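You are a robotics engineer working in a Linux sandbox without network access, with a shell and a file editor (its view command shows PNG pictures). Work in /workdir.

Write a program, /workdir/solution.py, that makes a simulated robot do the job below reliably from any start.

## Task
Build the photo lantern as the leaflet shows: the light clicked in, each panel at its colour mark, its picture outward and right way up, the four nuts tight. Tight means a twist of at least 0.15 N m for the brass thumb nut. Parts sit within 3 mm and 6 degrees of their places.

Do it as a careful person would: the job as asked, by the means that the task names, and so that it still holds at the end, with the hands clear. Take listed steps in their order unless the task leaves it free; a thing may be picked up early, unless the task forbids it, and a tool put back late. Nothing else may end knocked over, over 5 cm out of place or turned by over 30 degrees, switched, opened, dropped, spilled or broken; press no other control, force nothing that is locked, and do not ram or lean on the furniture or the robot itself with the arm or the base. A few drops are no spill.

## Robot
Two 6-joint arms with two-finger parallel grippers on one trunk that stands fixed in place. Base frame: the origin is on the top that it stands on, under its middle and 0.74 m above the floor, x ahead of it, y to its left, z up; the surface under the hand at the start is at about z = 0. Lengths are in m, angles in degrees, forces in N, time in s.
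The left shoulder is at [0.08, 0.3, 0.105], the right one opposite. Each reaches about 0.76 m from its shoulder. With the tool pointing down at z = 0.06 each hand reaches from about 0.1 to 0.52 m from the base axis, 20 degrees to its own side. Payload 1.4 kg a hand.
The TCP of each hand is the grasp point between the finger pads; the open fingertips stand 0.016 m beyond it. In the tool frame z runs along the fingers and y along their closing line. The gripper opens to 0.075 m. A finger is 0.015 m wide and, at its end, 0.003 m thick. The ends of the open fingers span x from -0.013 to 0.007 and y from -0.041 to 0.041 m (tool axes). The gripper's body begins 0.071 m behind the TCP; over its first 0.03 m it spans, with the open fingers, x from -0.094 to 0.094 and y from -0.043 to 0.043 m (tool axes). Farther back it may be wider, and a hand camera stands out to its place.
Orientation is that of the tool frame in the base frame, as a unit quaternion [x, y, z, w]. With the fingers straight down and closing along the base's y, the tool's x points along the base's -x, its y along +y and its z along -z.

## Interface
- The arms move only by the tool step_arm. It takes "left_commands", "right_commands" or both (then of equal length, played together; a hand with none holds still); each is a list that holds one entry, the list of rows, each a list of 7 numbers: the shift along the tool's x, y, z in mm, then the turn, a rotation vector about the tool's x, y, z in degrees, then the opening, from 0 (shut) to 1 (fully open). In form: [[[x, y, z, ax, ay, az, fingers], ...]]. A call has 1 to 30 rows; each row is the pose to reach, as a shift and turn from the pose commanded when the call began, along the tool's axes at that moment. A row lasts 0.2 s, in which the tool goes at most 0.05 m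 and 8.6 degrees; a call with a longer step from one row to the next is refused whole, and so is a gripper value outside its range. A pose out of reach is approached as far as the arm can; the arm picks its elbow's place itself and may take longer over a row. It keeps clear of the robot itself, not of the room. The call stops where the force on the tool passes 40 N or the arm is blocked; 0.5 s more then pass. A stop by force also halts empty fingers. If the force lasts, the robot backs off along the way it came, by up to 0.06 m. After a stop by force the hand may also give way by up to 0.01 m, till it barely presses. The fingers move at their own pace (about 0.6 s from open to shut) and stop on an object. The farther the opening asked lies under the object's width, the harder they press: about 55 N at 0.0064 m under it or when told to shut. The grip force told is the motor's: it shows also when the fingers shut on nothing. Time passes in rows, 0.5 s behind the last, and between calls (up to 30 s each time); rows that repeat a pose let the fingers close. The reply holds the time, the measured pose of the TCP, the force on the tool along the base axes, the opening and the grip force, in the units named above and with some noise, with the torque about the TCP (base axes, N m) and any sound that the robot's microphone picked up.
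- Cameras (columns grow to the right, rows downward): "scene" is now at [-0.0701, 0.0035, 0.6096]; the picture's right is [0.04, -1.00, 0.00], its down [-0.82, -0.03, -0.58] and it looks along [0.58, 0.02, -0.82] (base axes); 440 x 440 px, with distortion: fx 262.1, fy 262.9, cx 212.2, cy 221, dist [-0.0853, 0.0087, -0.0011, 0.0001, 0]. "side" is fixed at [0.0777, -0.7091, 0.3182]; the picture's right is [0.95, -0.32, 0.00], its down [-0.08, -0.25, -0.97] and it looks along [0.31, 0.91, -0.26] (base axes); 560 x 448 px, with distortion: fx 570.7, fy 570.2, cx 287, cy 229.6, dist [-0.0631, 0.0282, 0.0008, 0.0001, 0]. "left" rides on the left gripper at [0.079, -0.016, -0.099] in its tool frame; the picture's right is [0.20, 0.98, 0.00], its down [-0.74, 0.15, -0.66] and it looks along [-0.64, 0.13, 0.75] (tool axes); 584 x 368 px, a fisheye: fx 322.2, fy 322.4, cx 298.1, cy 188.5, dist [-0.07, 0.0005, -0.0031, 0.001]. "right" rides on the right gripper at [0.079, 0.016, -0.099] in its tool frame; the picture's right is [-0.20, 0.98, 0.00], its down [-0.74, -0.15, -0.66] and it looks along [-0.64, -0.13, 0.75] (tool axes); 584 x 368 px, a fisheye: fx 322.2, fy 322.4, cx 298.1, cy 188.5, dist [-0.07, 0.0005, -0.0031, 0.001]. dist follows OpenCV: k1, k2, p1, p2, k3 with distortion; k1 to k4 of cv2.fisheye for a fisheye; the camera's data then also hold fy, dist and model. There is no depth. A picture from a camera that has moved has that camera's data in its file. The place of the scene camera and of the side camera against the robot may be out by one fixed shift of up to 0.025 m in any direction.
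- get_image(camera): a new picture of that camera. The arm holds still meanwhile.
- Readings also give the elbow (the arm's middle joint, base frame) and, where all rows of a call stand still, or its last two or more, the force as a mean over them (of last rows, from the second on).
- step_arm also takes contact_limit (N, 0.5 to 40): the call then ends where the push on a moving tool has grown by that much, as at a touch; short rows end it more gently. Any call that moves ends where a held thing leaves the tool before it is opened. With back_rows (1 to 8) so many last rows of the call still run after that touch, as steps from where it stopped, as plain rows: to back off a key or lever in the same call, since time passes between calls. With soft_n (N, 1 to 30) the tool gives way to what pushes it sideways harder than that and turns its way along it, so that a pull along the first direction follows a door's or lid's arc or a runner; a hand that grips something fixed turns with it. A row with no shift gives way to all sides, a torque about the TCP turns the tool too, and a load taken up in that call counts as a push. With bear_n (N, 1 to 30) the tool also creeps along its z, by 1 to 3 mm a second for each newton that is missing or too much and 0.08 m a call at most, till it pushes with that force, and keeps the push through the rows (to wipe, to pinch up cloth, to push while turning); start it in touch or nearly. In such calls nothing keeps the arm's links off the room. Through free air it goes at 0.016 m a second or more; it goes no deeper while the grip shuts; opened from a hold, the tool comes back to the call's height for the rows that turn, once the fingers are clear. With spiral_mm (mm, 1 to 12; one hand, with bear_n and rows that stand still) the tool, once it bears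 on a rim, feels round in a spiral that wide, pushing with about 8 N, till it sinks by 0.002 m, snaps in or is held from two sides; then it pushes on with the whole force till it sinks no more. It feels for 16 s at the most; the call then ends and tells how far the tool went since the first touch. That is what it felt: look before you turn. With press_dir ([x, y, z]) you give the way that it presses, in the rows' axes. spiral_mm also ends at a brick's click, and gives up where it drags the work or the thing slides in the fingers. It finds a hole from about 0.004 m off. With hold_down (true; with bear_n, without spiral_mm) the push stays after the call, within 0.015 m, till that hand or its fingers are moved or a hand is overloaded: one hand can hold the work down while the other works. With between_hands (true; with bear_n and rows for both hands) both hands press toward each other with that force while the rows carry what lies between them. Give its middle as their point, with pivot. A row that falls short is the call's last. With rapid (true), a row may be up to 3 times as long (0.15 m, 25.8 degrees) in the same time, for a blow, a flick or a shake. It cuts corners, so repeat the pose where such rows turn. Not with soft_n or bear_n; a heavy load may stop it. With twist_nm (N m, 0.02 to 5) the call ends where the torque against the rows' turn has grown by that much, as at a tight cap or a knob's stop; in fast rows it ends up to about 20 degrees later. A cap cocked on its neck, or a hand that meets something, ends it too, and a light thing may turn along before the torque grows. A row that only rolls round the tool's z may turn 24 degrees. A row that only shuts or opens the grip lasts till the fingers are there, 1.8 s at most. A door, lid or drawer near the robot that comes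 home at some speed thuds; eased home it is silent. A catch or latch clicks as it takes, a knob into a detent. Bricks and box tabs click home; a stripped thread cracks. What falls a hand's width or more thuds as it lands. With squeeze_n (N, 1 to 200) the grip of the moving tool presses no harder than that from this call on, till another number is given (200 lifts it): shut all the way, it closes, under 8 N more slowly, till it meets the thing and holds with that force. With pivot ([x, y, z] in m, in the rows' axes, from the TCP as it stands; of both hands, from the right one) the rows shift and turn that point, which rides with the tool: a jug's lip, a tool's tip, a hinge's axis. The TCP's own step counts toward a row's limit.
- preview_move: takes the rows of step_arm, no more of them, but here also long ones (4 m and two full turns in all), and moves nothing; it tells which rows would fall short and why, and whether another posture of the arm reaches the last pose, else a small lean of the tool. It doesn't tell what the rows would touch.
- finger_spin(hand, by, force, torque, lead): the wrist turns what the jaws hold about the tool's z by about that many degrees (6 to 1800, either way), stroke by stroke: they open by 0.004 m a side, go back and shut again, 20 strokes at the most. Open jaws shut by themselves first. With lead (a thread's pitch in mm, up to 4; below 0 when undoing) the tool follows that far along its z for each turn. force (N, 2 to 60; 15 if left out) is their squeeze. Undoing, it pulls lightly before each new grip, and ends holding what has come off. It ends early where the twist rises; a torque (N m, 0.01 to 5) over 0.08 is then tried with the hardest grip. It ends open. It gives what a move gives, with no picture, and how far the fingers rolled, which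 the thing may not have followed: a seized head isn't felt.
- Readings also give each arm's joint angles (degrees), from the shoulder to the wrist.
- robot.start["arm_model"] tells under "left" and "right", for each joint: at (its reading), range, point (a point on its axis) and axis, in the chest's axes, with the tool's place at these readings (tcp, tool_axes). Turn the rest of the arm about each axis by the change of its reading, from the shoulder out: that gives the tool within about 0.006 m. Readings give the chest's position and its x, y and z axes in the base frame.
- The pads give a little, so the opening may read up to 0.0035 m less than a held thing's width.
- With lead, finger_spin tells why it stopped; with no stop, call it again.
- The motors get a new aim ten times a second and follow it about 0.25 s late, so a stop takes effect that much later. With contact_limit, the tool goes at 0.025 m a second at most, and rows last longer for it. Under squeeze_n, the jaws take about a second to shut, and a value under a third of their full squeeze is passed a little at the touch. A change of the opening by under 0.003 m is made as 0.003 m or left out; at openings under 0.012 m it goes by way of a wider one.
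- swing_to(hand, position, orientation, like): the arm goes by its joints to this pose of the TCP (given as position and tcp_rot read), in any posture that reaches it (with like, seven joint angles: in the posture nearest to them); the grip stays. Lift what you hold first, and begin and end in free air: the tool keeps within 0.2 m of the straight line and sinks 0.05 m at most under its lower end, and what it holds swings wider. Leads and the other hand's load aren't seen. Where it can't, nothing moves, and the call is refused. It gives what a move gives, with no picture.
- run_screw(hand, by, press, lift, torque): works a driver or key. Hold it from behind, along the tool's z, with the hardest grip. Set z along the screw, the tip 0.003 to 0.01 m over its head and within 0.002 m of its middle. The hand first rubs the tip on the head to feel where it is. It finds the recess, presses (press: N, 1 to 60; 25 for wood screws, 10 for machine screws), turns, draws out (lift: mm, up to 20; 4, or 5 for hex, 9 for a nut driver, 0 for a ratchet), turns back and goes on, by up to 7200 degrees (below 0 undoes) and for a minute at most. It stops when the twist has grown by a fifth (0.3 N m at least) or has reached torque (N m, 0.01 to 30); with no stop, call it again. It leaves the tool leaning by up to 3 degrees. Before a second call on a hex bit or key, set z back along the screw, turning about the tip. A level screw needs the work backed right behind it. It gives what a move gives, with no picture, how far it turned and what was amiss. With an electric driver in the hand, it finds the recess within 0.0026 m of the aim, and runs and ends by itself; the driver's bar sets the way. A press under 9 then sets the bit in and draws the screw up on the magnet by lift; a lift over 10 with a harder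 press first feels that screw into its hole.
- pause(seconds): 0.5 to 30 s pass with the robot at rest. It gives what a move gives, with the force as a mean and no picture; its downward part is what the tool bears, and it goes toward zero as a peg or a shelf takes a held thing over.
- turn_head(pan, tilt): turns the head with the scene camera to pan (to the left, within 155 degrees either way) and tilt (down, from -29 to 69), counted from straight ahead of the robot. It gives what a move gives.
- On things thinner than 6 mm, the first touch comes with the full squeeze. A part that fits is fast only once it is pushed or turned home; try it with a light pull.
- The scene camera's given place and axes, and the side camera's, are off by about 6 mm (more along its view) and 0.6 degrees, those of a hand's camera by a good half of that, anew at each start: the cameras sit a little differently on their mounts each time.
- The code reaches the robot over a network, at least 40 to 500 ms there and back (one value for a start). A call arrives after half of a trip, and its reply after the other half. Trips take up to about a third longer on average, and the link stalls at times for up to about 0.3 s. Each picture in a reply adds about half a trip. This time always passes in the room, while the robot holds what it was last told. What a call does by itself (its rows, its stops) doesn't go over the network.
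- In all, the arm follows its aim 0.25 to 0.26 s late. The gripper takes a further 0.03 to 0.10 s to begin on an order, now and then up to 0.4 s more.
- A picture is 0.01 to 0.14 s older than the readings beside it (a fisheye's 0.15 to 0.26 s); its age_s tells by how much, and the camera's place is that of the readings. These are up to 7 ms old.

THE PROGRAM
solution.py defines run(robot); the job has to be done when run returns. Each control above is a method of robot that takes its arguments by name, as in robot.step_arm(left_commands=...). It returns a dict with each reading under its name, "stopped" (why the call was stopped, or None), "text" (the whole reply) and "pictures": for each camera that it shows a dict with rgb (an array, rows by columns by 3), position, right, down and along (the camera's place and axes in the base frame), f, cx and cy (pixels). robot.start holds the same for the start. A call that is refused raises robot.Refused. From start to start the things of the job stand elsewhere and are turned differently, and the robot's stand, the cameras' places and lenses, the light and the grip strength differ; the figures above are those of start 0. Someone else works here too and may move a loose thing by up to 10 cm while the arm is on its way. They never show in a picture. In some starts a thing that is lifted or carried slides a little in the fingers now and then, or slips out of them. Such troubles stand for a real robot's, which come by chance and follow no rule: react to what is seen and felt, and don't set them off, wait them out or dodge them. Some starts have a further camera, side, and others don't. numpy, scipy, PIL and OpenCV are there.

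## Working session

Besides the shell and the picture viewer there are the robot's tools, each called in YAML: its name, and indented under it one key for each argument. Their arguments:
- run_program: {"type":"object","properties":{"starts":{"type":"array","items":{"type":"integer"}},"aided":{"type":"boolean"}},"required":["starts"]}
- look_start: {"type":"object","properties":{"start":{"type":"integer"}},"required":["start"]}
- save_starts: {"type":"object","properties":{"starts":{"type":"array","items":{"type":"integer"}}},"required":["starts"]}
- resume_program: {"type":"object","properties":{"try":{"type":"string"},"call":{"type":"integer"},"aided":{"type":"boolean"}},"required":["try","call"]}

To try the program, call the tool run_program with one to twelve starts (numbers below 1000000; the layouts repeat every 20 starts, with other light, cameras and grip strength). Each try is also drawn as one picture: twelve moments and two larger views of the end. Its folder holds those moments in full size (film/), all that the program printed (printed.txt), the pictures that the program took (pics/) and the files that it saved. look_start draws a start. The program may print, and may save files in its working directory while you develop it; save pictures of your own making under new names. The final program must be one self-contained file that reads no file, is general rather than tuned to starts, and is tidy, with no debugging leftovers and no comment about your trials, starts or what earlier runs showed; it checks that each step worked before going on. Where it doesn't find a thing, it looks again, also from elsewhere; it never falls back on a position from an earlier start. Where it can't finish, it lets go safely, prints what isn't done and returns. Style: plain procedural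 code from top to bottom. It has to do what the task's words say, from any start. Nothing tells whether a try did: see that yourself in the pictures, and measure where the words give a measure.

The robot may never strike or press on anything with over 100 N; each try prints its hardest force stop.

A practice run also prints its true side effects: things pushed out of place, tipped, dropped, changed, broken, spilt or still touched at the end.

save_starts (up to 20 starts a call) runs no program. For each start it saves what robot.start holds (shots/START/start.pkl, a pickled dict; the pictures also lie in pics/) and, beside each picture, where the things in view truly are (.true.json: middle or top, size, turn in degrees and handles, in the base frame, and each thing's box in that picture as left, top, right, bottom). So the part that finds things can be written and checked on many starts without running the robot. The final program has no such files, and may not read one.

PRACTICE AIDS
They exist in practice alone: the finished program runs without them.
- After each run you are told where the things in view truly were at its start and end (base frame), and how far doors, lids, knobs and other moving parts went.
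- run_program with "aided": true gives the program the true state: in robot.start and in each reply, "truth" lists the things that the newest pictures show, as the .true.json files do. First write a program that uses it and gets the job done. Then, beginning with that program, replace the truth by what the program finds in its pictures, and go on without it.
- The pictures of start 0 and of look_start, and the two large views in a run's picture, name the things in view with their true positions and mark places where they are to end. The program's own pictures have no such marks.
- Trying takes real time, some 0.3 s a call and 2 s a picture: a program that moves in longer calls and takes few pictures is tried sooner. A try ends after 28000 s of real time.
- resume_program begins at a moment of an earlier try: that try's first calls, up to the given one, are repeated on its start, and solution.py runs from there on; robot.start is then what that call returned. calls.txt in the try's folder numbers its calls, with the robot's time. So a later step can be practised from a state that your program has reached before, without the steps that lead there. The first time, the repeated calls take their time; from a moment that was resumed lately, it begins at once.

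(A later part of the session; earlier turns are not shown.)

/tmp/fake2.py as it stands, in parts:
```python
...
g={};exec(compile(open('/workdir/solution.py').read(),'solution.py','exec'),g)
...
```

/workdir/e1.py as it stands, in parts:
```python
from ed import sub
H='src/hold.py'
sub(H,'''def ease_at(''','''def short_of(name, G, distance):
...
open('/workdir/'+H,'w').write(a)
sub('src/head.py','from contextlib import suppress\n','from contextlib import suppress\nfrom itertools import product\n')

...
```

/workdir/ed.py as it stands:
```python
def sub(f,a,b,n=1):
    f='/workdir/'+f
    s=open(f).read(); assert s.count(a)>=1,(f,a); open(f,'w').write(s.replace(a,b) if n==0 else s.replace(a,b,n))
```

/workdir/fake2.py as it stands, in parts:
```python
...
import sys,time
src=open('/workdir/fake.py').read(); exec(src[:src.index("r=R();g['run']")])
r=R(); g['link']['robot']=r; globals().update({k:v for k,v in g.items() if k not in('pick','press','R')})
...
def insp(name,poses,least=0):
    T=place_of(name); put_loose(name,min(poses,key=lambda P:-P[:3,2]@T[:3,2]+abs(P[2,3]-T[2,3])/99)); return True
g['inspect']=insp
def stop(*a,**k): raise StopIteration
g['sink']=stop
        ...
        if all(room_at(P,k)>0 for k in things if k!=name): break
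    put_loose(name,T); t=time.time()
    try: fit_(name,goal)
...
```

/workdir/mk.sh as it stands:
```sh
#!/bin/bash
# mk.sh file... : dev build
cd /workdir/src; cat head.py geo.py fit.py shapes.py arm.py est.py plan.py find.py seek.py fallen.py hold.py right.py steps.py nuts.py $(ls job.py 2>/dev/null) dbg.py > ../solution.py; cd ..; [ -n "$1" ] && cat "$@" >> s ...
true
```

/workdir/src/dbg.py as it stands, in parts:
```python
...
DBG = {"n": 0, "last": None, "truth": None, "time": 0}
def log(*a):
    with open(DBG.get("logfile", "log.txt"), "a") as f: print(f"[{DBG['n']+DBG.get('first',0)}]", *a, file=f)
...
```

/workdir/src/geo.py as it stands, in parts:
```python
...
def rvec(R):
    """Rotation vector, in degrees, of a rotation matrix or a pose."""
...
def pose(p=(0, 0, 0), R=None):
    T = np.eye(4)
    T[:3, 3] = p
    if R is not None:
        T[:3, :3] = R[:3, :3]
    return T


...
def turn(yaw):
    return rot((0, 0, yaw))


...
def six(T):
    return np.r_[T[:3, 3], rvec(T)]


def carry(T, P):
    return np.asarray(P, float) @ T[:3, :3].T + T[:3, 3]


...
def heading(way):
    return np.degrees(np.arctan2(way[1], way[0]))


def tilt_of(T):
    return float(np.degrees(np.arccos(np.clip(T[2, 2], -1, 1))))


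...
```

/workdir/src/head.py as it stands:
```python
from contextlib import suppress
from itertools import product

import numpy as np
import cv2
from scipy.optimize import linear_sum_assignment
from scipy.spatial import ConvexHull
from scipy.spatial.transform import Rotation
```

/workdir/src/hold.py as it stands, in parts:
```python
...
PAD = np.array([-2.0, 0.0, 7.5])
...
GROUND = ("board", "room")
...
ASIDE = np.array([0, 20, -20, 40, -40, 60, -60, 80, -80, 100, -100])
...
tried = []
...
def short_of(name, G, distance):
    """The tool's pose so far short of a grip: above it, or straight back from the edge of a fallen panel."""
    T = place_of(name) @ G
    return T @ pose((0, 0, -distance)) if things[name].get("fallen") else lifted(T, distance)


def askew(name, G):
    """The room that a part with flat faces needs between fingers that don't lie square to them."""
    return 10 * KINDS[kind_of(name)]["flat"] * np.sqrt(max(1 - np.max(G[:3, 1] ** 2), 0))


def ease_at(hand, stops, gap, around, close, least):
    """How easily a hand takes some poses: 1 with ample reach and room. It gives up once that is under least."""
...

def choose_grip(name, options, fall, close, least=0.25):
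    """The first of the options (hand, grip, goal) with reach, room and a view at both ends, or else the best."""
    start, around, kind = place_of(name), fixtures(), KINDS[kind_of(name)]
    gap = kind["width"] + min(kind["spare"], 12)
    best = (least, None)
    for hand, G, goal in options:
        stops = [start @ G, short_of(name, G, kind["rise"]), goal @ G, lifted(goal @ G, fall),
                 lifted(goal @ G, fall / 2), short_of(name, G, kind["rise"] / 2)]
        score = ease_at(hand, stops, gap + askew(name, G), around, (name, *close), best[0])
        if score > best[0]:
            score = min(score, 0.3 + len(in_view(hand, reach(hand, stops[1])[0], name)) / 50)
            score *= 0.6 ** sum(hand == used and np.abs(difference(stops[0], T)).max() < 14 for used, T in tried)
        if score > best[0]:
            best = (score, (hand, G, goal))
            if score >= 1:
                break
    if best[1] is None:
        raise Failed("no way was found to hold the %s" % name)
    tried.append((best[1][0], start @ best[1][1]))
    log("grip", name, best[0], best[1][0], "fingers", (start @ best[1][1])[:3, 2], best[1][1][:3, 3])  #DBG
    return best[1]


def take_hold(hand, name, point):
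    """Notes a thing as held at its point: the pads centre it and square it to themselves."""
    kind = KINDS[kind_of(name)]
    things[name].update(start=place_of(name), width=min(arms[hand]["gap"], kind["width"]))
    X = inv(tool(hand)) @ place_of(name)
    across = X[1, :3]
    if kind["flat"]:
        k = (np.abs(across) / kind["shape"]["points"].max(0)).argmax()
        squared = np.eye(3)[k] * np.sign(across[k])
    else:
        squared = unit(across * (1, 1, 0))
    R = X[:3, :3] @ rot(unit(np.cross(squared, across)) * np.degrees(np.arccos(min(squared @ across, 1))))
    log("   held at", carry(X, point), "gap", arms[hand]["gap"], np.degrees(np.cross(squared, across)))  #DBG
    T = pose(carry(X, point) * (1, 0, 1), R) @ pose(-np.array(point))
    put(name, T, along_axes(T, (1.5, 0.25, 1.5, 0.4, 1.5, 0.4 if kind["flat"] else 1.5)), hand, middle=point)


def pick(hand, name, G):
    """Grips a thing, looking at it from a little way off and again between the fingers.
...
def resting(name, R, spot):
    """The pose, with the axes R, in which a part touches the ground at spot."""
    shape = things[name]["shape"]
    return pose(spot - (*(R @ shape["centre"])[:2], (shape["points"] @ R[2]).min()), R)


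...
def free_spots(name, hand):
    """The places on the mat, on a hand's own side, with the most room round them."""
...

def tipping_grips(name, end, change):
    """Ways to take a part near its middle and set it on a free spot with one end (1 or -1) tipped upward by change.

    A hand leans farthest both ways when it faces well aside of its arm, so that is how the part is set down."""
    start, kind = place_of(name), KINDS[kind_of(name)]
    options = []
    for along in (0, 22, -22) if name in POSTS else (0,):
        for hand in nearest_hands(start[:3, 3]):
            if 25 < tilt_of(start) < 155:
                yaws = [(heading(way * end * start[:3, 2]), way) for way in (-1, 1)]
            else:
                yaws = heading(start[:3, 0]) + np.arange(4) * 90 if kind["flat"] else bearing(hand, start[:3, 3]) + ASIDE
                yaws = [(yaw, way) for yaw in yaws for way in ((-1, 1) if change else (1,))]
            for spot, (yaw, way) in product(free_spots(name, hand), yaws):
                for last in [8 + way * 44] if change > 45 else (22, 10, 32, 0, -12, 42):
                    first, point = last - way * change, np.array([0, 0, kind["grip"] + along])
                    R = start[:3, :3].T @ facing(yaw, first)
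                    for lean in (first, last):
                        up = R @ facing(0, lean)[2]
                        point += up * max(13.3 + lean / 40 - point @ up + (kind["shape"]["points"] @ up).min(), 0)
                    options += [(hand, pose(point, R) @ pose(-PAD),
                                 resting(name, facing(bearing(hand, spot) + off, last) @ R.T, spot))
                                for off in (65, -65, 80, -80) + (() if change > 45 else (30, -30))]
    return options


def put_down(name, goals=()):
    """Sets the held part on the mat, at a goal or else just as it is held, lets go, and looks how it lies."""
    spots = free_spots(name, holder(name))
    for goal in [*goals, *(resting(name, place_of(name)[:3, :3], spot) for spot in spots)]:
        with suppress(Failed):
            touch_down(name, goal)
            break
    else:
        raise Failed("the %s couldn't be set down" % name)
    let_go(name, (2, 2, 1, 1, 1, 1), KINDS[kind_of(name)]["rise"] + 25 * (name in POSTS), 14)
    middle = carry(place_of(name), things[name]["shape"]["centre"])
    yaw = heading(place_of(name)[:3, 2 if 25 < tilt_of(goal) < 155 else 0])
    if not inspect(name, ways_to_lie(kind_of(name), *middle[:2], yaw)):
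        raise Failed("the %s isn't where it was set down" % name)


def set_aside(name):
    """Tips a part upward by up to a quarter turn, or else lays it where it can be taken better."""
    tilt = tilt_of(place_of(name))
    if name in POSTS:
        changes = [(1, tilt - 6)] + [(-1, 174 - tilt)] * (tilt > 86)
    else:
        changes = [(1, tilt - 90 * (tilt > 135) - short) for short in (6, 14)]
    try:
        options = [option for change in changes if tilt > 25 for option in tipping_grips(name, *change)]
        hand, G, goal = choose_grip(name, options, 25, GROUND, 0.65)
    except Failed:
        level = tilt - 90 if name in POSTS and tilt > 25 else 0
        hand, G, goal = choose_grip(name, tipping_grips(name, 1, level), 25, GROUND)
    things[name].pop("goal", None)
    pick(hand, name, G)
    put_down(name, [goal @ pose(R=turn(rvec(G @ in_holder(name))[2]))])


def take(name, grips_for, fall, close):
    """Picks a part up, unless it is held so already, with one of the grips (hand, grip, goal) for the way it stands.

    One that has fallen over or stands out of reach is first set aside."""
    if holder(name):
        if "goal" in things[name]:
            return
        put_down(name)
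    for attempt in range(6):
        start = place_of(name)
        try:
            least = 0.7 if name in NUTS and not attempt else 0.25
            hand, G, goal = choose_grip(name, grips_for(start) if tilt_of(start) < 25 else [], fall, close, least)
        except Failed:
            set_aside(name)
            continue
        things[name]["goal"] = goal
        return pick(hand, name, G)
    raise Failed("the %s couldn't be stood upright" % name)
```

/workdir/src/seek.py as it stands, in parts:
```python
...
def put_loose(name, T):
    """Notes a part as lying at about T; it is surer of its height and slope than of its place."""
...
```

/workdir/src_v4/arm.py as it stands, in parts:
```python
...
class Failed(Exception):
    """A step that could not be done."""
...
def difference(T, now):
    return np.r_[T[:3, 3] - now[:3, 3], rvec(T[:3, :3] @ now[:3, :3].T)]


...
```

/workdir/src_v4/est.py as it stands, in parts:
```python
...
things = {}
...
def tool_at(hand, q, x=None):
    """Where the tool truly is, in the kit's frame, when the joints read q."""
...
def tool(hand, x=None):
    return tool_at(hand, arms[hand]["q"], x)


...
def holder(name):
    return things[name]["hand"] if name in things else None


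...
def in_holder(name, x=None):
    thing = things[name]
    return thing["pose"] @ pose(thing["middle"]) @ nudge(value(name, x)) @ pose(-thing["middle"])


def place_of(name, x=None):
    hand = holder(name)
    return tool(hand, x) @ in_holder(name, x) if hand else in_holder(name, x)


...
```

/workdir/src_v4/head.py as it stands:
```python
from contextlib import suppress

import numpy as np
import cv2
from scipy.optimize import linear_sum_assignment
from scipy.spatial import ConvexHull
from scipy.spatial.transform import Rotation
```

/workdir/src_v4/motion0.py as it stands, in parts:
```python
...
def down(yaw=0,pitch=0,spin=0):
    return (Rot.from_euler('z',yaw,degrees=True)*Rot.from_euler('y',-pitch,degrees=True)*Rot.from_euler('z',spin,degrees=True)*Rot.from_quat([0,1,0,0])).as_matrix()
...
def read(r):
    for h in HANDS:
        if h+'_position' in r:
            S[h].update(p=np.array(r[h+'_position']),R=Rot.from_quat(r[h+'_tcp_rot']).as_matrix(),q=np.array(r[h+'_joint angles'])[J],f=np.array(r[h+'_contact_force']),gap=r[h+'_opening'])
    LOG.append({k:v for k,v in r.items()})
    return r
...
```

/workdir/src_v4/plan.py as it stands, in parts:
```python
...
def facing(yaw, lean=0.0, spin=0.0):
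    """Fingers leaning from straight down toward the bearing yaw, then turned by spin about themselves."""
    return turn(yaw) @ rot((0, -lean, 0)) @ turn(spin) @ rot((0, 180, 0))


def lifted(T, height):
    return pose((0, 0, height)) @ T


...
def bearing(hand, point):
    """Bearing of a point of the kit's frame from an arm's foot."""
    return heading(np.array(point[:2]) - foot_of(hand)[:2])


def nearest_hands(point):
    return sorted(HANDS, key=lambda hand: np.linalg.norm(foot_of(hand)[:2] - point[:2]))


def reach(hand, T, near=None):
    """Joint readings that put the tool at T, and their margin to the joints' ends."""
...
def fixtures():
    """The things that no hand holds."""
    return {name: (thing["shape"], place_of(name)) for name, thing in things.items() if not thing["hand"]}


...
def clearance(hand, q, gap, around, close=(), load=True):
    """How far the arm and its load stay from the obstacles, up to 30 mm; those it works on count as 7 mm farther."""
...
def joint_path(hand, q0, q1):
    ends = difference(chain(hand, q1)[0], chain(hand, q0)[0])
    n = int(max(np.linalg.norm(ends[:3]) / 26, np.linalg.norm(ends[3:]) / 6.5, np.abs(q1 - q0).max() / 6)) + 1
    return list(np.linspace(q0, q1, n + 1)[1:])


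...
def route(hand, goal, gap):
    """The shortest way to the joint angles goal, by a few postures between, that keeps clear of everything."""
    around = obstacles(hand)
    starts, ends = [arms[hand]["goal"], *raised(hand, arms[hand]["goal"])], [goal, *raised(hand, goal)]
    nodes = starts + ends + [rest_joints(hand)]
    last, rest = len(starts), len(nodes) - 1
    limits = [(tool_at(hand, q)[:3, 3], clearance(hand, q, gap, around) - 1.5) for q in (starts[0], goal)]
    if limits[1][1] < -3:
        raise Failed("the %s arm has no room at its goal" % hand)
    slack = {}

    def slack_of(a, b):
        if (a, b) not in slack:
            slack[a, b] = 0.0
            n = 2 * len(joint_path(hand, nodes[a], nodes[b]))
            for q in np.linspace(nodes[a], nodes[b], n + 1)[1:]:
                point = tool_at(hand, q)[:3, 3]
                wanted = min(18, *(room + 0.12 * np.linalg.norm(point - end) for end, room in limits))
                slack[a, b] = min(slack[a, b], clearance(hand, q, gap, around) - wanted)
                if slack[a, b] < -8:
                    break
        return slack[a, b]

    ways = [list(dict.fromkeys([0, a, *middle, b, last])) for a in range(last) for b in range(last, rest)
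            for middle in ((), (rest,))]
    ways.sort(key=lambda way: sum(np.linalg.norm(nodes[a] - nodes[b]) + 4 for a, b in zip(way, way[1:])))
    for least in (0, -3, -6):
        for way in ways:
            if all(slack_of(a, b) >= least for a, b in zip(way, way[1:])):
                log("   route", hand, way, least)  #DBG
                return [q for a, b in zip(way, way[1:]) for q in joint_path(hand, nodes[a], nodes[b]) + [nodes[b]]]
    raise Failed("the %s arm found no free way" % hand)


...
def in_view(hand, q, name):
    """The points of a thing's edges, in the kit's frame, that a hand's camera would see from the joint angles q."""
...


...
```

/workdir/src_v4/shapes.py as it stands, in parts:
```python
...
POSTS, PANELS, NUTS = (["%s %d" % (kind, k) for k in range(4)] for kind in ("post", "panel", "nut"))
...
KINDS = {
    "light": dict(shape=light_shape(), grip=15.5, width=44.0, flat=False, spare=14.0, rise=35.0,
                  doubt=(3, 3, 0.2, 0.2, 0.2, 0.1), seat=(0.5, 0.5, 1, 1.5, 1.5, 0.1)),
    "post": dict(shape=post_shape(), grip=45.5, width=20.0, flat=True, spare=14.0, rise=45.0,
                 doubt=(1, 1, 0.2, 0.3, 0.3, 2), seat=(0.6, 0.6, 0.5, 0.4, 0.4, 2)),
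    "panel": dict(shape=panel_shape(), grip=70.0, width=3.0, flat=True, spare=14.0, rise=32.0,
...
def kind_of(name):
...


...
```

```bash
cd /workdir && cat > e3.py <<'EOF'
from ed import sub
H='src/hold.py'
a=open('/workdir/'+H).read()
i,j=a.index('def choose_grip('),a.index('def take_hold(')
a=a[:i]+'''def choose_grip(name, options, fall, close, least=0.25):
    """The first of the options (hand, grip, goal) with reach, room and a view at both ends, or else the best."""
    start, around, kind = place_of(name), fixtures(), KINDS[kind_of(name)]
    best, at_start = (least, None), {}
    for hand, G, goal in options:
        room = (kind["width"] + min(kind["spare"], 12) + askew(name, G), around, (name, *close), best[0])
        key = (hand, G.tobytes())
        if key not in at_start:
            stops = [short_of(name, G, kind["rise"] * k) for k in (0, 1, 0.5)]
            score = ease_at(hand, stops, *room)
            if score > best[0]:
                score = min(score, 0.3 + len(in_view(hand, reach(hand, stops[1])[0], name)) / 50)
            at_start[key] = score, 0.6 ** sum(hand == used and np.abs(difference(stops[0], T)).max() < 14 for used, T in tried)
        score, freshness = at_start[key]
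        if score * freshness > best[0]:
            score = min(score, ease_at(hand, [lifted(goal @ G, fall * k) for k in (0, 1, 0.5)], *room))
        if score * freshness > best[0]:
            best = (score * freshness, (hand, G, goal))
            if best[0] >= 1:
                break
    if best[1] is None:
        raise Failed("no way was found to hold the %s" % name)
    tried.append((best[1][0], start @ best[1][1]))
    log("grip", name, best[0], best[1][0], "fingers", (start @ best[1][1])[:3, 2], best[1][1][:3, 3])  #DBG
    return best[1]


'''+a[j:]
i,j=a.index('def tipping_grips('),a.index('def put_down(')
a=a[:i]+'''def tipping_grips(name, end, change, along=0.0, roll=0.0):
    """Ways to take a part near its middle and set it on a free spot with one end (1 or -1) tipped upward by change.

    A hand leans farthest both ways when it faces well aside of its arm, so that is how the part is set down."""
    start, kind = place_of(name), KINDS[kind_of(name)]
    options = []
    for hand in nearest_hands(start[:3, 3]):
        if 25 < tilt_of(start) < 155:
            yaws = [(heading(way * end * start[:3, 2]), way) for way in (-1, 1)]
        else:
            yaws = heading(start[:3, 0]) + np.arange(4) * 90 if kind["flat"] else bearing(hand, start[:3, 3]) + ASIDE
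            yaws = [(yaw, way) for yaw in yaws for way in ((-1, 1) if change else (1,))]
        for spot, (yaw, way) in product(free_spots(name, hand), yaws):
            for last in [8 + way * 44] if change > 45 else (22, 10, 32, 0, -12, 42, 54, -26):
                first, point = last - way * change, np.array([0, 0, kind["grip"] + along])
                R = turn(roll) @ start[:3, :3].T @ facing(yaw, first)
                for lean in (first, last):
                    up = R @ facing(0, lean)[2]
                    point += up * max(13.3 + lean / 40 - point @ up + (kind["shape"]["points"] @ up).min(), 0)
                options += [(hand, pose(point, R) @ pose(-PAD),
                             resting(name, facing(bearing(hand, spot) + off, last) @ R.T, spot))
                            for off in (65, -65, 80, -80) + (30, -30) * (change <= 45)]
    return options


'''+a[j:]
i,j=a.index('def set_aside('),a.index('def take(')
a=a[:i]+'''def set_aside(name):
    """Tips a part upward by up to a quarter turn, or else lays it where it can be taken better."""
    tilt = tilt_of(place_of(name))
    tips, moves = [(1, tilt - 90 * (tilt > 135) - short) for short in (6, 14)], [(1, 0)]
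    if name in POSTS and tilt > 25:
        tips = [(1, tilt - 6)] + [(-1, 174 - tilt)] * (tilt > 86)
        moves = [(1, tilt - 90, along, roll) for roll in (0, 15, -15, 30, -30) for along in (0, 20, -20, 36, -36)]
    try:
        options = [option for way in tips if tilt > 25 for option in tipping_grips(name, *way)]
        hand, G, goal = choose_grip(name, options, 25, GROUND, 0.65)
    except Failed:
        hand, G, goal = choose_grip(name, (option for way in moves for option in tipping_grips(name, *way)), 25, GROUND)
    things[name].pop("goal", None)
    pick(hand, name, G)
    put_down(name, [goal @ pose(R=turn(rvec(G @ in_holder(name))[2]))])


'''+a[j:]
open('/workdir/'+H,'w').write(a)
EOF
python3 e3.py; ./mk.sh;  export OMP_NUM_THREADS=1; (timeout 560 python3 fake2.py 3 post 12 > /tmp/a0.txt 2>&1 & timeout 560 python3 fake2.py 16 post 12 > /tmp/a1.txt 2>&1; wait); tail -n 14 /tmp/a0.txt /tmp/a1.txt | cut -c1-170
```

```text
==> /tmp/a0.txt <==
3 [-105.  -17.   20.] 90 -72 OK ['1.0r', '1.0r', '1.0r'] 5s
3 [-46. 127.  20.] 90 -109 OK ['1.0r', '1.0r', '1.0r'] 5s
3 [142. -28.  20.] 90 -54 OK ['0.70r', '1.0r', '1.0r'] 8s
3 [-115.  138.   20.] 90 133 FAILED the post 1 couldn't be set down ['0.93r'] 10s
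3 [ 26. -28.  35.] 90 -93 FAILED no way was found to hold the post 1 [] 3s
3 [39. 11. 35.] 90 -137 FAILED no way was found to hold the post 1 [] 3s
3 [ 28. 228.  20.] 90 45 OK ['0.78r', '1.0r', '1.0r'] 6s
3 [ 67. 210.  20.] 90 0 OK ['0.36r', '1.0r', '1.0r'] 13s
3 [ 29. 208.  20.] 90 19 OK ['1.0r', '1.0r', '1.0r', '1.0r'] 6s
3 [ 16. 174.  20.] 90 -174 OK ['1.0r', '1.0r'] 4s
3 [-130.   19.   10.] 90 -83 OK ['0.89r', '1.0r', '1.0r'] 8s
3 [ 35. 132.  20.] 90 -44 FAILED the post 1 couldn't be set down ['0.29r'] 8s

==> /tmp/a1.txt <==
16 [67. 23. 35.] 90 115 OK ['0.49r', '1.0r', '1.0r', '1.0r'] 14s
16 [-104.  -44.   20.] 90 -88 OK ['1.0r', '1.0r'] 7s
16 [ -2. -57.  35.] 90 -27 OK ['0.62r', '1.0r', '1.0r', '1.0r', '1.0r'] 16s
16 [ 67. -22.  35.] 90 -5 FAILED the post 1 couldn't be stood upright ['0.63r', '1.0r', '0.72r', '1.0r', '1.0r', '1.0r'] 12s
16 [-40.  14.  35.] 90 -121 FAILED the post 1 couldn't be set down ['0.66r'] 5s
16 [ 76. 120.  20.] 90 -5 FAILED the post 1 couldn't be set down ['0.29r'] 5s
16 [ 23. 227.  20.] 90 21 OK ['0.76r', '1.0r', '1.0r'] 8s
16 [  3. 149.  20.] 90 -22 OK ['0.58r', '1.0r', '1.0r'] 13s
16 [-1. 23. 35.] 90 -106 OK ['0.53r', '1.0r', '1.0r'] 10s
16 [-12. 230.  20.] 90 56 OK ['1.0r', '0.87r', '1.0r', '1.0r'] 8s
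16 [-48. -40.  35.] 90 161 OK ['1.0r', '1.0r', '1.0r'] 9s
16 [111. 187.  20.] 90 -179 FAILED no way was found to hold the post 1 [] 3s
```

```bash
cd /workdir && python3 - <<'EOF'
s=open('fake2.py').read()
s=s.replace("def stop(","""td=g['touch_down']
def td2(name,goal):
    try: td(name,goal); log('  TD ok',carry(goal,things[name]['shape']['centre']).round(),round(tilt_of(goal)),round(heading(goal[:3,2])),tool(holder(name))[:3,2])
    except Failed as e: log('  TD',e,six(goal).round()); raise
g['touch_down']=td2
def stop(""",1).replace("    put_loose(name,T); t=","    if len(sys.argv)>4 and str(n) not in sys.argv[4:]: continue\n    put_loose(name,T); t=")
s+="    if len(sys.argv)>4: print(''.join(l for l in open('log.txt') if 'TD' in l or '] grip' in l))\n"
open('fake2.py','w').write(s)
EOF
export OMP_NUM_THREADS=1; (timeout 560 python3 fake2.py 3 post 12 3 11 > /tmp/a0.txt 2>&1 & timeout 560 python3 fake2.py 16 post 12 3 4 5 > /tmp/a1.txt 2>&1; wait); cat /tmp/a0.txt /tmp/a1.txt | sed -E 's/(\.[0-9]{2})[0-9]+/\1/g; s/ +/ /g' | cut -c1-130
```

```text
3 [-115. 138. 20.] 90 133 FAILED the post 1 couldn't be set down ['0.93r'] 9s
[0] grip post 1 0.93 right fingers [ 0.09 0.59 -0.8 ] [-5.84 3.37 40.84]
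[0] TD the right arm found no free way [ -64. -228. 23. -84. 58. 84.]
[0] TD the right arm found no free way [ -49. -218. 23. -99. 15. 78.]
[0] TD a pose is out of the right arm's reach [ -24. -253. 23. -99. 15. 78.]
[0] TD a pose is out of the right arm's reach [ 6. -253. 23. -99. 15. 78.]

3 [ 35. 132. 20.] 90 -44 FAILED the post 1 couldn't be set down ['0.29r'] 8s
[0] grip post 1 0.29 right fingers [ 0.47 0.23 -0.85] [-6.3 -3.64 22.23]
[0] TD the right arm found no free way [ -64. -228. 23. -84. 58. 84.]
[0] TD the right arm found no free way [-112. -153. 23. 55. 72. -11.]
[0] TD the right arm found no free way [ -87. -188. 23. 55. 72. -11.]
[0] TD the right arm found no free way [ -57. -188. 23. 55. 72. -11.]

16 [ 67. -22. 35.] 90 -5 FAILED the post 1 couldn't be stood upright ['0.63r', '1.0r', '0.72r', '1.0r', '1.0r', '1.0r'] 12s
[0] grip post 1 0.63 right fingers [ 0.02 0.26 -0.97] [-8.44 -2.26 79.5 ]
[0] TD ok [ -25. -285. 22.] 90 -81 [ 0. -0. -1.]
[0] grip post 1 1.0 right fingers [ 0.11 -0.73 -0.67] [-8.03 0. 38.59]
[0] TD ok [ -25. -285. 56.] 174 -81 [-0.09 0.58 -0.81]
[0] grip post 1 0.72 right fingers [-0.08 0.52 -0.85] [-9.92 0. 43.22]
[0] TD ok [ -25. -255. 56.] 174 -109 [ 0.26 0.75 -0.61]
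[0] grip post 1 1.0 right fingers [ 0.24 0.7 -0.67] [-8.03 -0. 38.59]
[0] TD ok [ -25. -285. 56.] 174 -81 [-0.09 0.58 -0.81]
[0] grip post 1 1.0 right fingers [ 0.08 -0.52 -0.85] [-9.4 -0. 71.17]
[0] TD ok [ -25. -255. 20.] 90 121 [ 0.27 -0.46 -0.85]
[0] grip post 1 1.0 right fingers [ 0.38 -0.64 -0.67] [-8.03 -0. 52.41]
[0] TD ok [ -25. -285. 56.] 6 99 [-0.09 0.58 -0.81]

16 [-40. 14. 35.] 90 -121 FAILED the post 1 couldn't be set down ['0.66r'] 5s
[0] grip post 1 0.66 right fingers [ 0.64 0.24 -0.73] [-5.27 -3.05 87.17]
[0] TD the right arm found no free way [ -10. -212. 23. 83. 59. -83.]
[0] TD the right arm found no free way [ -2. -216. 23. 95. 25. -70.]
[0] TD the right arm found no free way [ -2. -246. 23. 95. 25. -70.]

16 [ 76. 120. 20.] 90 -5 FAILED the post 1 couldn't be set down ['0.29r'] 5s
[0] grip post 1 0.29 right fingers [ 0.22 0.48 -0.85] [-6.3 -3.64 62.23]
[0] TD the right arm found no free way [ -32. -240. 23. 63. 73. -63.]
[0] TD the right arm has no room at its goal [ -70. -251. 23. 27. 86. 20.]
[0] TD the right arm has no room at its goal [ -70. -281. 23. 27. 86. 20.]
```

```bash
cd /workdir && cat > e4.py <<'EOF'
from ed import sub
P='src/plan.py'
sub(P,'''    slack = {}

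    def slack_of(a, b):
        if (a, b) not in slack:
            slack[a, b] = 0.0
            n = 2 * len(joint_path(hand, nodes[a], nodes[b]))
            for q in np.linspace(nodes[a], nodes[b], n + 1)[1:]:
                point = tool_at(hand, q)[:3, 3]
                wanted = min(18, *(room + 0.12 * np.linalg.norm(point - end) for end, room in limits))
                slack[a, b] = min(slack[a, b], clearance(hand, q, gap, around) - wanted)
                if slack[a, b] < -8:
                    break
        return slack[a, b]
''','''
    @cache
    def slack_of(a, b, growth):
        """The room that is lacking from one posture to another, where more is wanted the farther from both ends."""
        slack = 0.0
        for q in np.linspace(nodes[a], nodes[b], 2 * len(joint_path(hand, nodes[a], nodes[b])) + 1)[1:]:
            point = tool_at(hand, q)[:3, 3]
            wanted = min(18, *(room + growth * np.linalg.norm(point - end) for end, room in limits))
            slack = min(slack, clearance(hand, q, gap, around) - wanted)
            if slack < -6:
                break
        return slack
''')
sub(P,'''    for least in (0, -3, -6):
        for way in ways:
            if all(slack_of(a, b) >= least for a, b in zip(way, way[1:])):
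                log("   route", hand, way, least)  #DBG
''','''    for growth, least in ((0.12, 0), (0.12, -3), (0.12, -6), (0.03, -3)):
        for way in ways:
            if all(slack_of(a, b, growth) >= least for a, b in zip(way, way[1:])):
                log("   route", hand, way, growth, least)  #DBG
''')
sub('src/head.py','from itertools','from functools import cache\nfrom itertools')
sub('fake2.py',"-P[:3,2]@T[:3,2]","-(abs if kind=='post' else float)(P[:3,2]@T[:3,2])")
EOF
python3 e4.py; ./mk.sh; python3 --version; export OMP_NUM_THREADS=1; (timeout 560 python3 fake2.py 3 post 12 3 11 > /tmp/a0.txt 2>&1 & timeout 560 python3 fake2.py 16 post 12 3 4 5 > /tmp/a1.txt 2>&1; wait); cat /tmp/a0.txt /tmp/a1.txt | sed -E 's/(\.[0-9]{2})[0-9]+/\1/g; s/ +/ /g' | cut -c1-130 | grep -v "grip post"
```

```text
Python 3.13.15
3 [-115. 138. 20.] 90 133 OK ['0.93r', '1.0r', '1.0r'] 12s
[0] TD ok [ -80. -185. 23.] 90 110 [-0.13 0.35 -0.93]
[0] TD ok [ -80. -185. 56.] 174 125 [ 0.34 -0.48 -0.81]

3 [ 35. 132. 20.] 90 -44 OK ['0.29r', '1.0r', '1.0r'] 9s
[0] TD ok [ -80. -185. 23.] 90 110 [-0.06 0.17 -0.98]
[0] TD ok [ -80. -185. 56.] 174 125 [ 0.34 -0.48 -0.81]

16 [ 67. -22. 35.] 90 -5 OK ['0.63r', '1.0r', '1.0r'] 10s
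[0] TD ok [ -25. -285. 22.] 90 -81 [ 0. -0. -1.]
[0] TD ok [ -25. -285. 56.] 174 -81 [-0.09 0.58 -0.81]

16 [-40. 14. 35.] 90 -121 OK ['0.66r', '1.0r', '1.0r'] 10s
[0] TD ok [ -25. -255. 23.] 90 -109 [ 0.18 0.5 -0.85]
[0] TD ok [ -25. -285. 56.] 6 99 [-0.09 0.59 -0.81]

16 [ 76. 120. 20.] 90 -5 OK ['0.29r', '1.0r', '1.0r'] 10s
[0] TD ok [ -25. -285. 23.] 90 -81 [ 0.03 -0.17 -0.98]
[0] TD ok [ -25. -285. 56.] 174 -81 [-0.09 0.58 -0.81]
```

```bash
cd /workdir; ls; wc -l src/*.py; cat mk.sh
```

```text
__pycache__
ba1.py
ba2.py
ba3.py
cal4.pkl
dev.py
ds.sh
e1.py
e2.py
e3.py
e4.py
ed.py
env.py
fake.py
fake2.py
fk.sh
kcal.py
kcal2.py
kcal3.py
kcal4.py
kin.py
lg.py
mk.sh
par.py
pics
replay.py
runs
shots
sm.sh
solution.py
src
src_v1
src_v2
src_v3
src_v4
start0
sv.py
t1.py
t10.py
t11.py
t12.py
t13.py
t14.py
t15.py
t16.py
t17.py
t18.py
t19.py
t2.py
t20.py
t21.py
t22.py
t23.py
t24.py
t25.py
t26.py
t27.py
t28.py
t29.py
t3.py
t30.py
t31.py
t32.py
t33.py
t34.py
t35.py
t36.py
t4.py
t40.py
t41.py
t42.py
t43.py
t44.py
t45.py
t5.py
t50.py
t51.py
t52.py
t53.py
t54.py
t55.py
t56.py
t57.py
t58.py
t6.py
t7.py
t8.py
t9.py
tools_dump.py
tools_dump2.py
tr.py
tru.py
view
vis0.py
   188 src/arm.py
    49 src/dbg.py
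   260 src/est.py
    27 src/exp1.py
    17 src/exp10.py
    25 src/exp11.py
     3 src/exp12.py
    23 src/exp2.py
    13 src/exp20.py
    26 src/exp21.py
    23 src/exp22.py
    40 src/exp3.py
    22 src/exp4.py
    39 src/exp5.py
    18 src/exp6.py
    22 src/exp7.py
    63 src/exp8.py
    16 src/exp9.py
   150 src/fallen.py
   137 src/find.py
   302 src/fit.py
   100 src/geo.py
     9 src/head.py
   388 src/hold.py
   101 src/job.py
    75 src/motion0.py
   137 src/nuts.py
   263 src/plan.py
   100 src/right.py
   235 src/seek.py
   201 src/shapes.py
   210 src/steps.py
  3282 total
#!/bin/bash
# mk.sh file... : dev build
cd /workdir/src; cat head.py geo.py fit.py shapes.py arm.py est.py plan.py find.py seek.py fallen.py hold.py right.py steps.py nuts.py $(ls job.py 2>/dev/null) dbg.py > ../solution.py; cd ..; [ -n "$1" ] && cat "$@" >> solution.py
true
```

```bash
cd /workdir; cat src/right.py src/job.py
```

```text
# ---------------------------------------------------------------- bringing a fallen panel the right way up

MIDDLE = pose((0, 0, PANEL_HEIGHT / 2))
# The four ways in which a panel fills the same outline.
FLIPS = [MIDDLE @ pose(R=rot(half_turn)) @ inv(MIDDLE) for half_turn in 180 * np.eye(4, 3)]


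def edge_grips(edges, depth, tip=0.0):
    """Grips so deep over these edges of a panel (0 is its top, 2 its foot), with the fingers tipped out of its plane."""
    return [MIDDLE @ pose(R=rot((90 * k, 0, 0)))
            @ pose((0, along, (PANEL_HEIGHT / 2, 38.4)[k % 2] - depth), facing(yaw, lean) @ rot((tip, 0, 0))) @ pose(-PAD)
            for lean in (0, 25, -25, 50, -50) for along in (0, 24, -24) for k in edges for yaw in (90, -90)
            if along * lean * yaw <= 0]


def pick_by_edge(name):
    """Takes a fallen panel by an edge that stands free; it swings square to the fingers as it is lifted."""
    start = place_of(name)
    options = [(hand, G, lifted(start, 30)) for tip in (0, 15, -15, 30, -30, 45, -45) for G in edge_grips(range(4), 9, tip)
               if (start @ G)[2, 2] < -0.3 and (start @ G)[2, 1] * tip >= 0 for hand in nearest_hands(start[:3, 3])]
    hand, G, _ = choose_grip(name, options, 20, GROUND, 0.15)
    pick(hand, name, G)


def meeting_point(height):
    return carry(from_robot(), (280, 0, height))


def likeness(name, pic, T, blockers):
    """How much the face of a panel at T in a camera looks as it did in its stand, up to 1."""
    uv, shown = face_in(pic, T, blockers)
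    pattern = pattern_of(pic, uv)
    return max([0.0] + [np.corrcoef(pattern[shown & known], before[shown & known])[0, 1]
                        for before, known in faces[name] if (shown & known).sum() > 300])


def orient(name):
    """Shows the held panel's faces to the other hand's camera, and learns where its picture's top is."""
    hand, spot = holder(name), meeting_point(190)
    scores = np.zeros(len(FLIPS))
    for lean, spin in product((80, 65), (90, -90)):
        rest(other(hand))
        travel(hand, pose(spot, facing(bearing(hand, spot), lean, spin)) @ pose((0, 0, -40)))
        go_and_watch(other(hand), carry(place_of(name), MIDDLE[:3, 3]), [name])
        measure_held(name)
        pic, parts = look(other(hand)), blockers_for(other(hand))
        scores = np.maximum(scores, [likeness(name, pic, parts[name][1] @ flip, all_but(parts, name)) for flip in FLIPS])
        log("orient", scores)  #DBG
        if scores.max() > max(0.5, np.sort(scores)[-2] + 0.15):
            X = in_holder(name) @ FLIPS[scores.argmax()]
            return put(name, X, along_axes(X, SLIDE / 7), hand, middle=carry(inv(X), PAD))
    raise Failed("the picture on the %s wasn't recognised" % name)


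def hand_over(name, grips):
    """Passes the held panel to the other hand, which takes it with one of these grips; False if it can't."""
    giver, spot = holder(name), meeting_point(250)
    taker, around = other(giver), fixtures()
    poses = np.array([pose(spot, R) @ inv(MIDDLE) for R in Rotation.random(2500, random_state=0).as_matrix()])
    ahead = {hand: facing(bearing(hand, spot), 60)[:, 2] for hand in HANDS}
    best = (0.4, None)
    for G in grips:
        comfort = np.minimum((poses @ G)[:, :3, 2] @ ahead[taker], poses[:, :3, :3] @ in_holder(name)[2, :3] @ ahead[giver])
        for T in poses[np.argsort(-comfort)[:25]]:
            held = holding(name, T)
            score = ease_at(giver, [held, held @ pose((0, 0, -35))], 17, around, (), best[0])
            if score > best[0]:
                both = {**around, **dict(enumerate(arm_parts(giver, reach(giver, held)[0], 17)))}
                score = min(score, ease_at(taker, [T @ G, T @ G @ pose((0, 0, -35))], 17, both, (), best[0]))
            if score > best[0]:
                best = (score, (G, T))
        if best[0] >= 1:
            break
    log("hand over", giver, best[0], best[1] and six(best[1][1]))  #DBG
    if best[1] is None:
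        return False
    rest(taker)
    travel(giver, holding(name, best[1][1]))
    check_hold(name)
    pick(taker, name, best[1][0])
    return True


def right_panel(name, goal, fall, close):
    """Picks a fallen panel up, and passes it from hand to hand until one holds it as its slots need."""
    if not holder(name):
        pick_by_edge(name)
    orient(name)
    for _ in range(4):
        taker, around = other(holder(name)), fixtures()
        grips = [grip((0, 0, PANEL_HEIGHT - 16), yaw, lean) for lean in (30, 36, 42, 48, 55) for yaw in (90, -90)]
        grips = [G for G in grips if ease_at(taker, [lifted(goal @ G, z) for z in (0, fall / 2, fall)], 15, around, close, 0.25) > 0.25]
        if hand_over(name, grips):
            things[name]["fallen"] = False
            return
        if not hand_over(name, edge_grips((2, 1, 3), 14)):
            break
    raise Failed("the %s couldn't be turned the right way up" % name)


# ---------------------------------------------------------------- the job

def regroup(name):
    """After a failure: a part that has left the fingers may be at either end of its way, or else anywhere."""
    if not holder(name):
        return
    try:
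        check_hold(name)
        loosen(name, doubt_of(name, SLIDE / 3))
    except Failed:
        log("LOST", name)  #DBG
        spot, thing = place_of(name)[:2, 3], things[name]
        ends = [T for T in (thing["start"], thing.get("goal", thing["start"])) if np.hypot(*(spot - T[:2, 3])) < 15]
        if ends:
            put_loose(name, pose((*spot, ends[0][2, 3]), ends[0]))
        else:
            del things[name]


def place(name, goal, fit, again):
    """Fits a part at its goal, unless it is there already, and checks it."""
    def done():
        seen = sits(name, goal, 3.5 if name in NUTS else 2.0)
        return link["snapped"] if name == "light" else seen

    if not done():
        if not again and name not in loose:
            link["before"] = (survey(name)[0], place_of(name))
        elif not holder(name):
            locate(name, again)
        fit(name, goal)
        if not done():
            raise Failed("the %s doesn't sit in its place" % name)
    if name in loose:
        loose.remove(name)


def insist(name, goal, fit):
    """Does a step, and tries again after a failure."""
    tried.clear()
    for attempt in range(6):
        try:
            place(name, goal, fit, attempt > 0)
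            return tighten(name, goal[:2, 3]) if name in NUTS else None
        except Failed as trouble:
            log("FAILED", trouble)  #DBG
            regroup(name)
            if attempt == 5:
                raise


def leaflet(panels):
    """The steps in their order: the words for each, its part, the part's goal on the base, and how it is done."""
    steps = [("the light", "light", pose((0, 0, LIGHT_SEAT)), fit_light)]
    for n, (k, rod) in enumerate(((1, 3), (2, 0), (0, 2), (3, 1))):
        steps.append(("post %d" % (n + 1), POSTS[k], pose((*RODS[rod], FLOOR)), fit_post))
    for colour in ("blue", "green", "yellow", "red"):
        goal = pose(R=turn(SIDES[colour])) @ pose((45, 0, BASE_TOP))
        steps.append(("the %s panel" % colour, panels.get(colour), goal, fit_panel))
    steps.append(("the roof", "roof", pose((0, 0, POST_TOP)), fit_roof))
    for n, rod in enumerate(RODS[[0, 3, 1, 2]]):
        steps.append(("nut %d" % (n + 1), NUTS[n], pose((*rod, ROOF_TOP + 3)), set_nut))
    return steps


def stand_down():
    """Sets down what is still held, opens the fingers and parks both arms, as far as that can be done."""
    for hand in HANDS:
        for name in load_of(hand):
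            for spot in free_spots(name, hand):
                with suppress(Failed):
                    touch_down(name, resting(name, place_of(name)[:3, :3], spot))
                    break
            with suppress(Failed):
                let_go(name, np.full(6, 5.0), 60, 14)
    for hand in HANDS:
        with suppress(Failed):
            set_jaws(hand, max(arms[hand]["jaws"], arms[hand]["gap"] + 10))
            rest(hand)


def run(robot):
    steps = leaflet({})
    try:
        find_kit(robot)
        checkpoint("kit")  #DBG
        loose.extend(["light", "roof", *NUTS])
        steps = leaflet(read_panels())
        steps = dev_steps(steps)  #DBG
        while steps:
            insist(*steps[0][1:])
            checkpoint(steps[0][1].replace(" ", ""))  #DBG
            steps.pop(0)
        print("The lantern is built.")
    except Failed as trouble:
        print("Stopped: %s. Not done: %s." % (trouble, ", ".join(step[0] for step in steps)))
        log("GAVE UP", trouble)  #DBG
    if "base" in things:
        stand_down()
```

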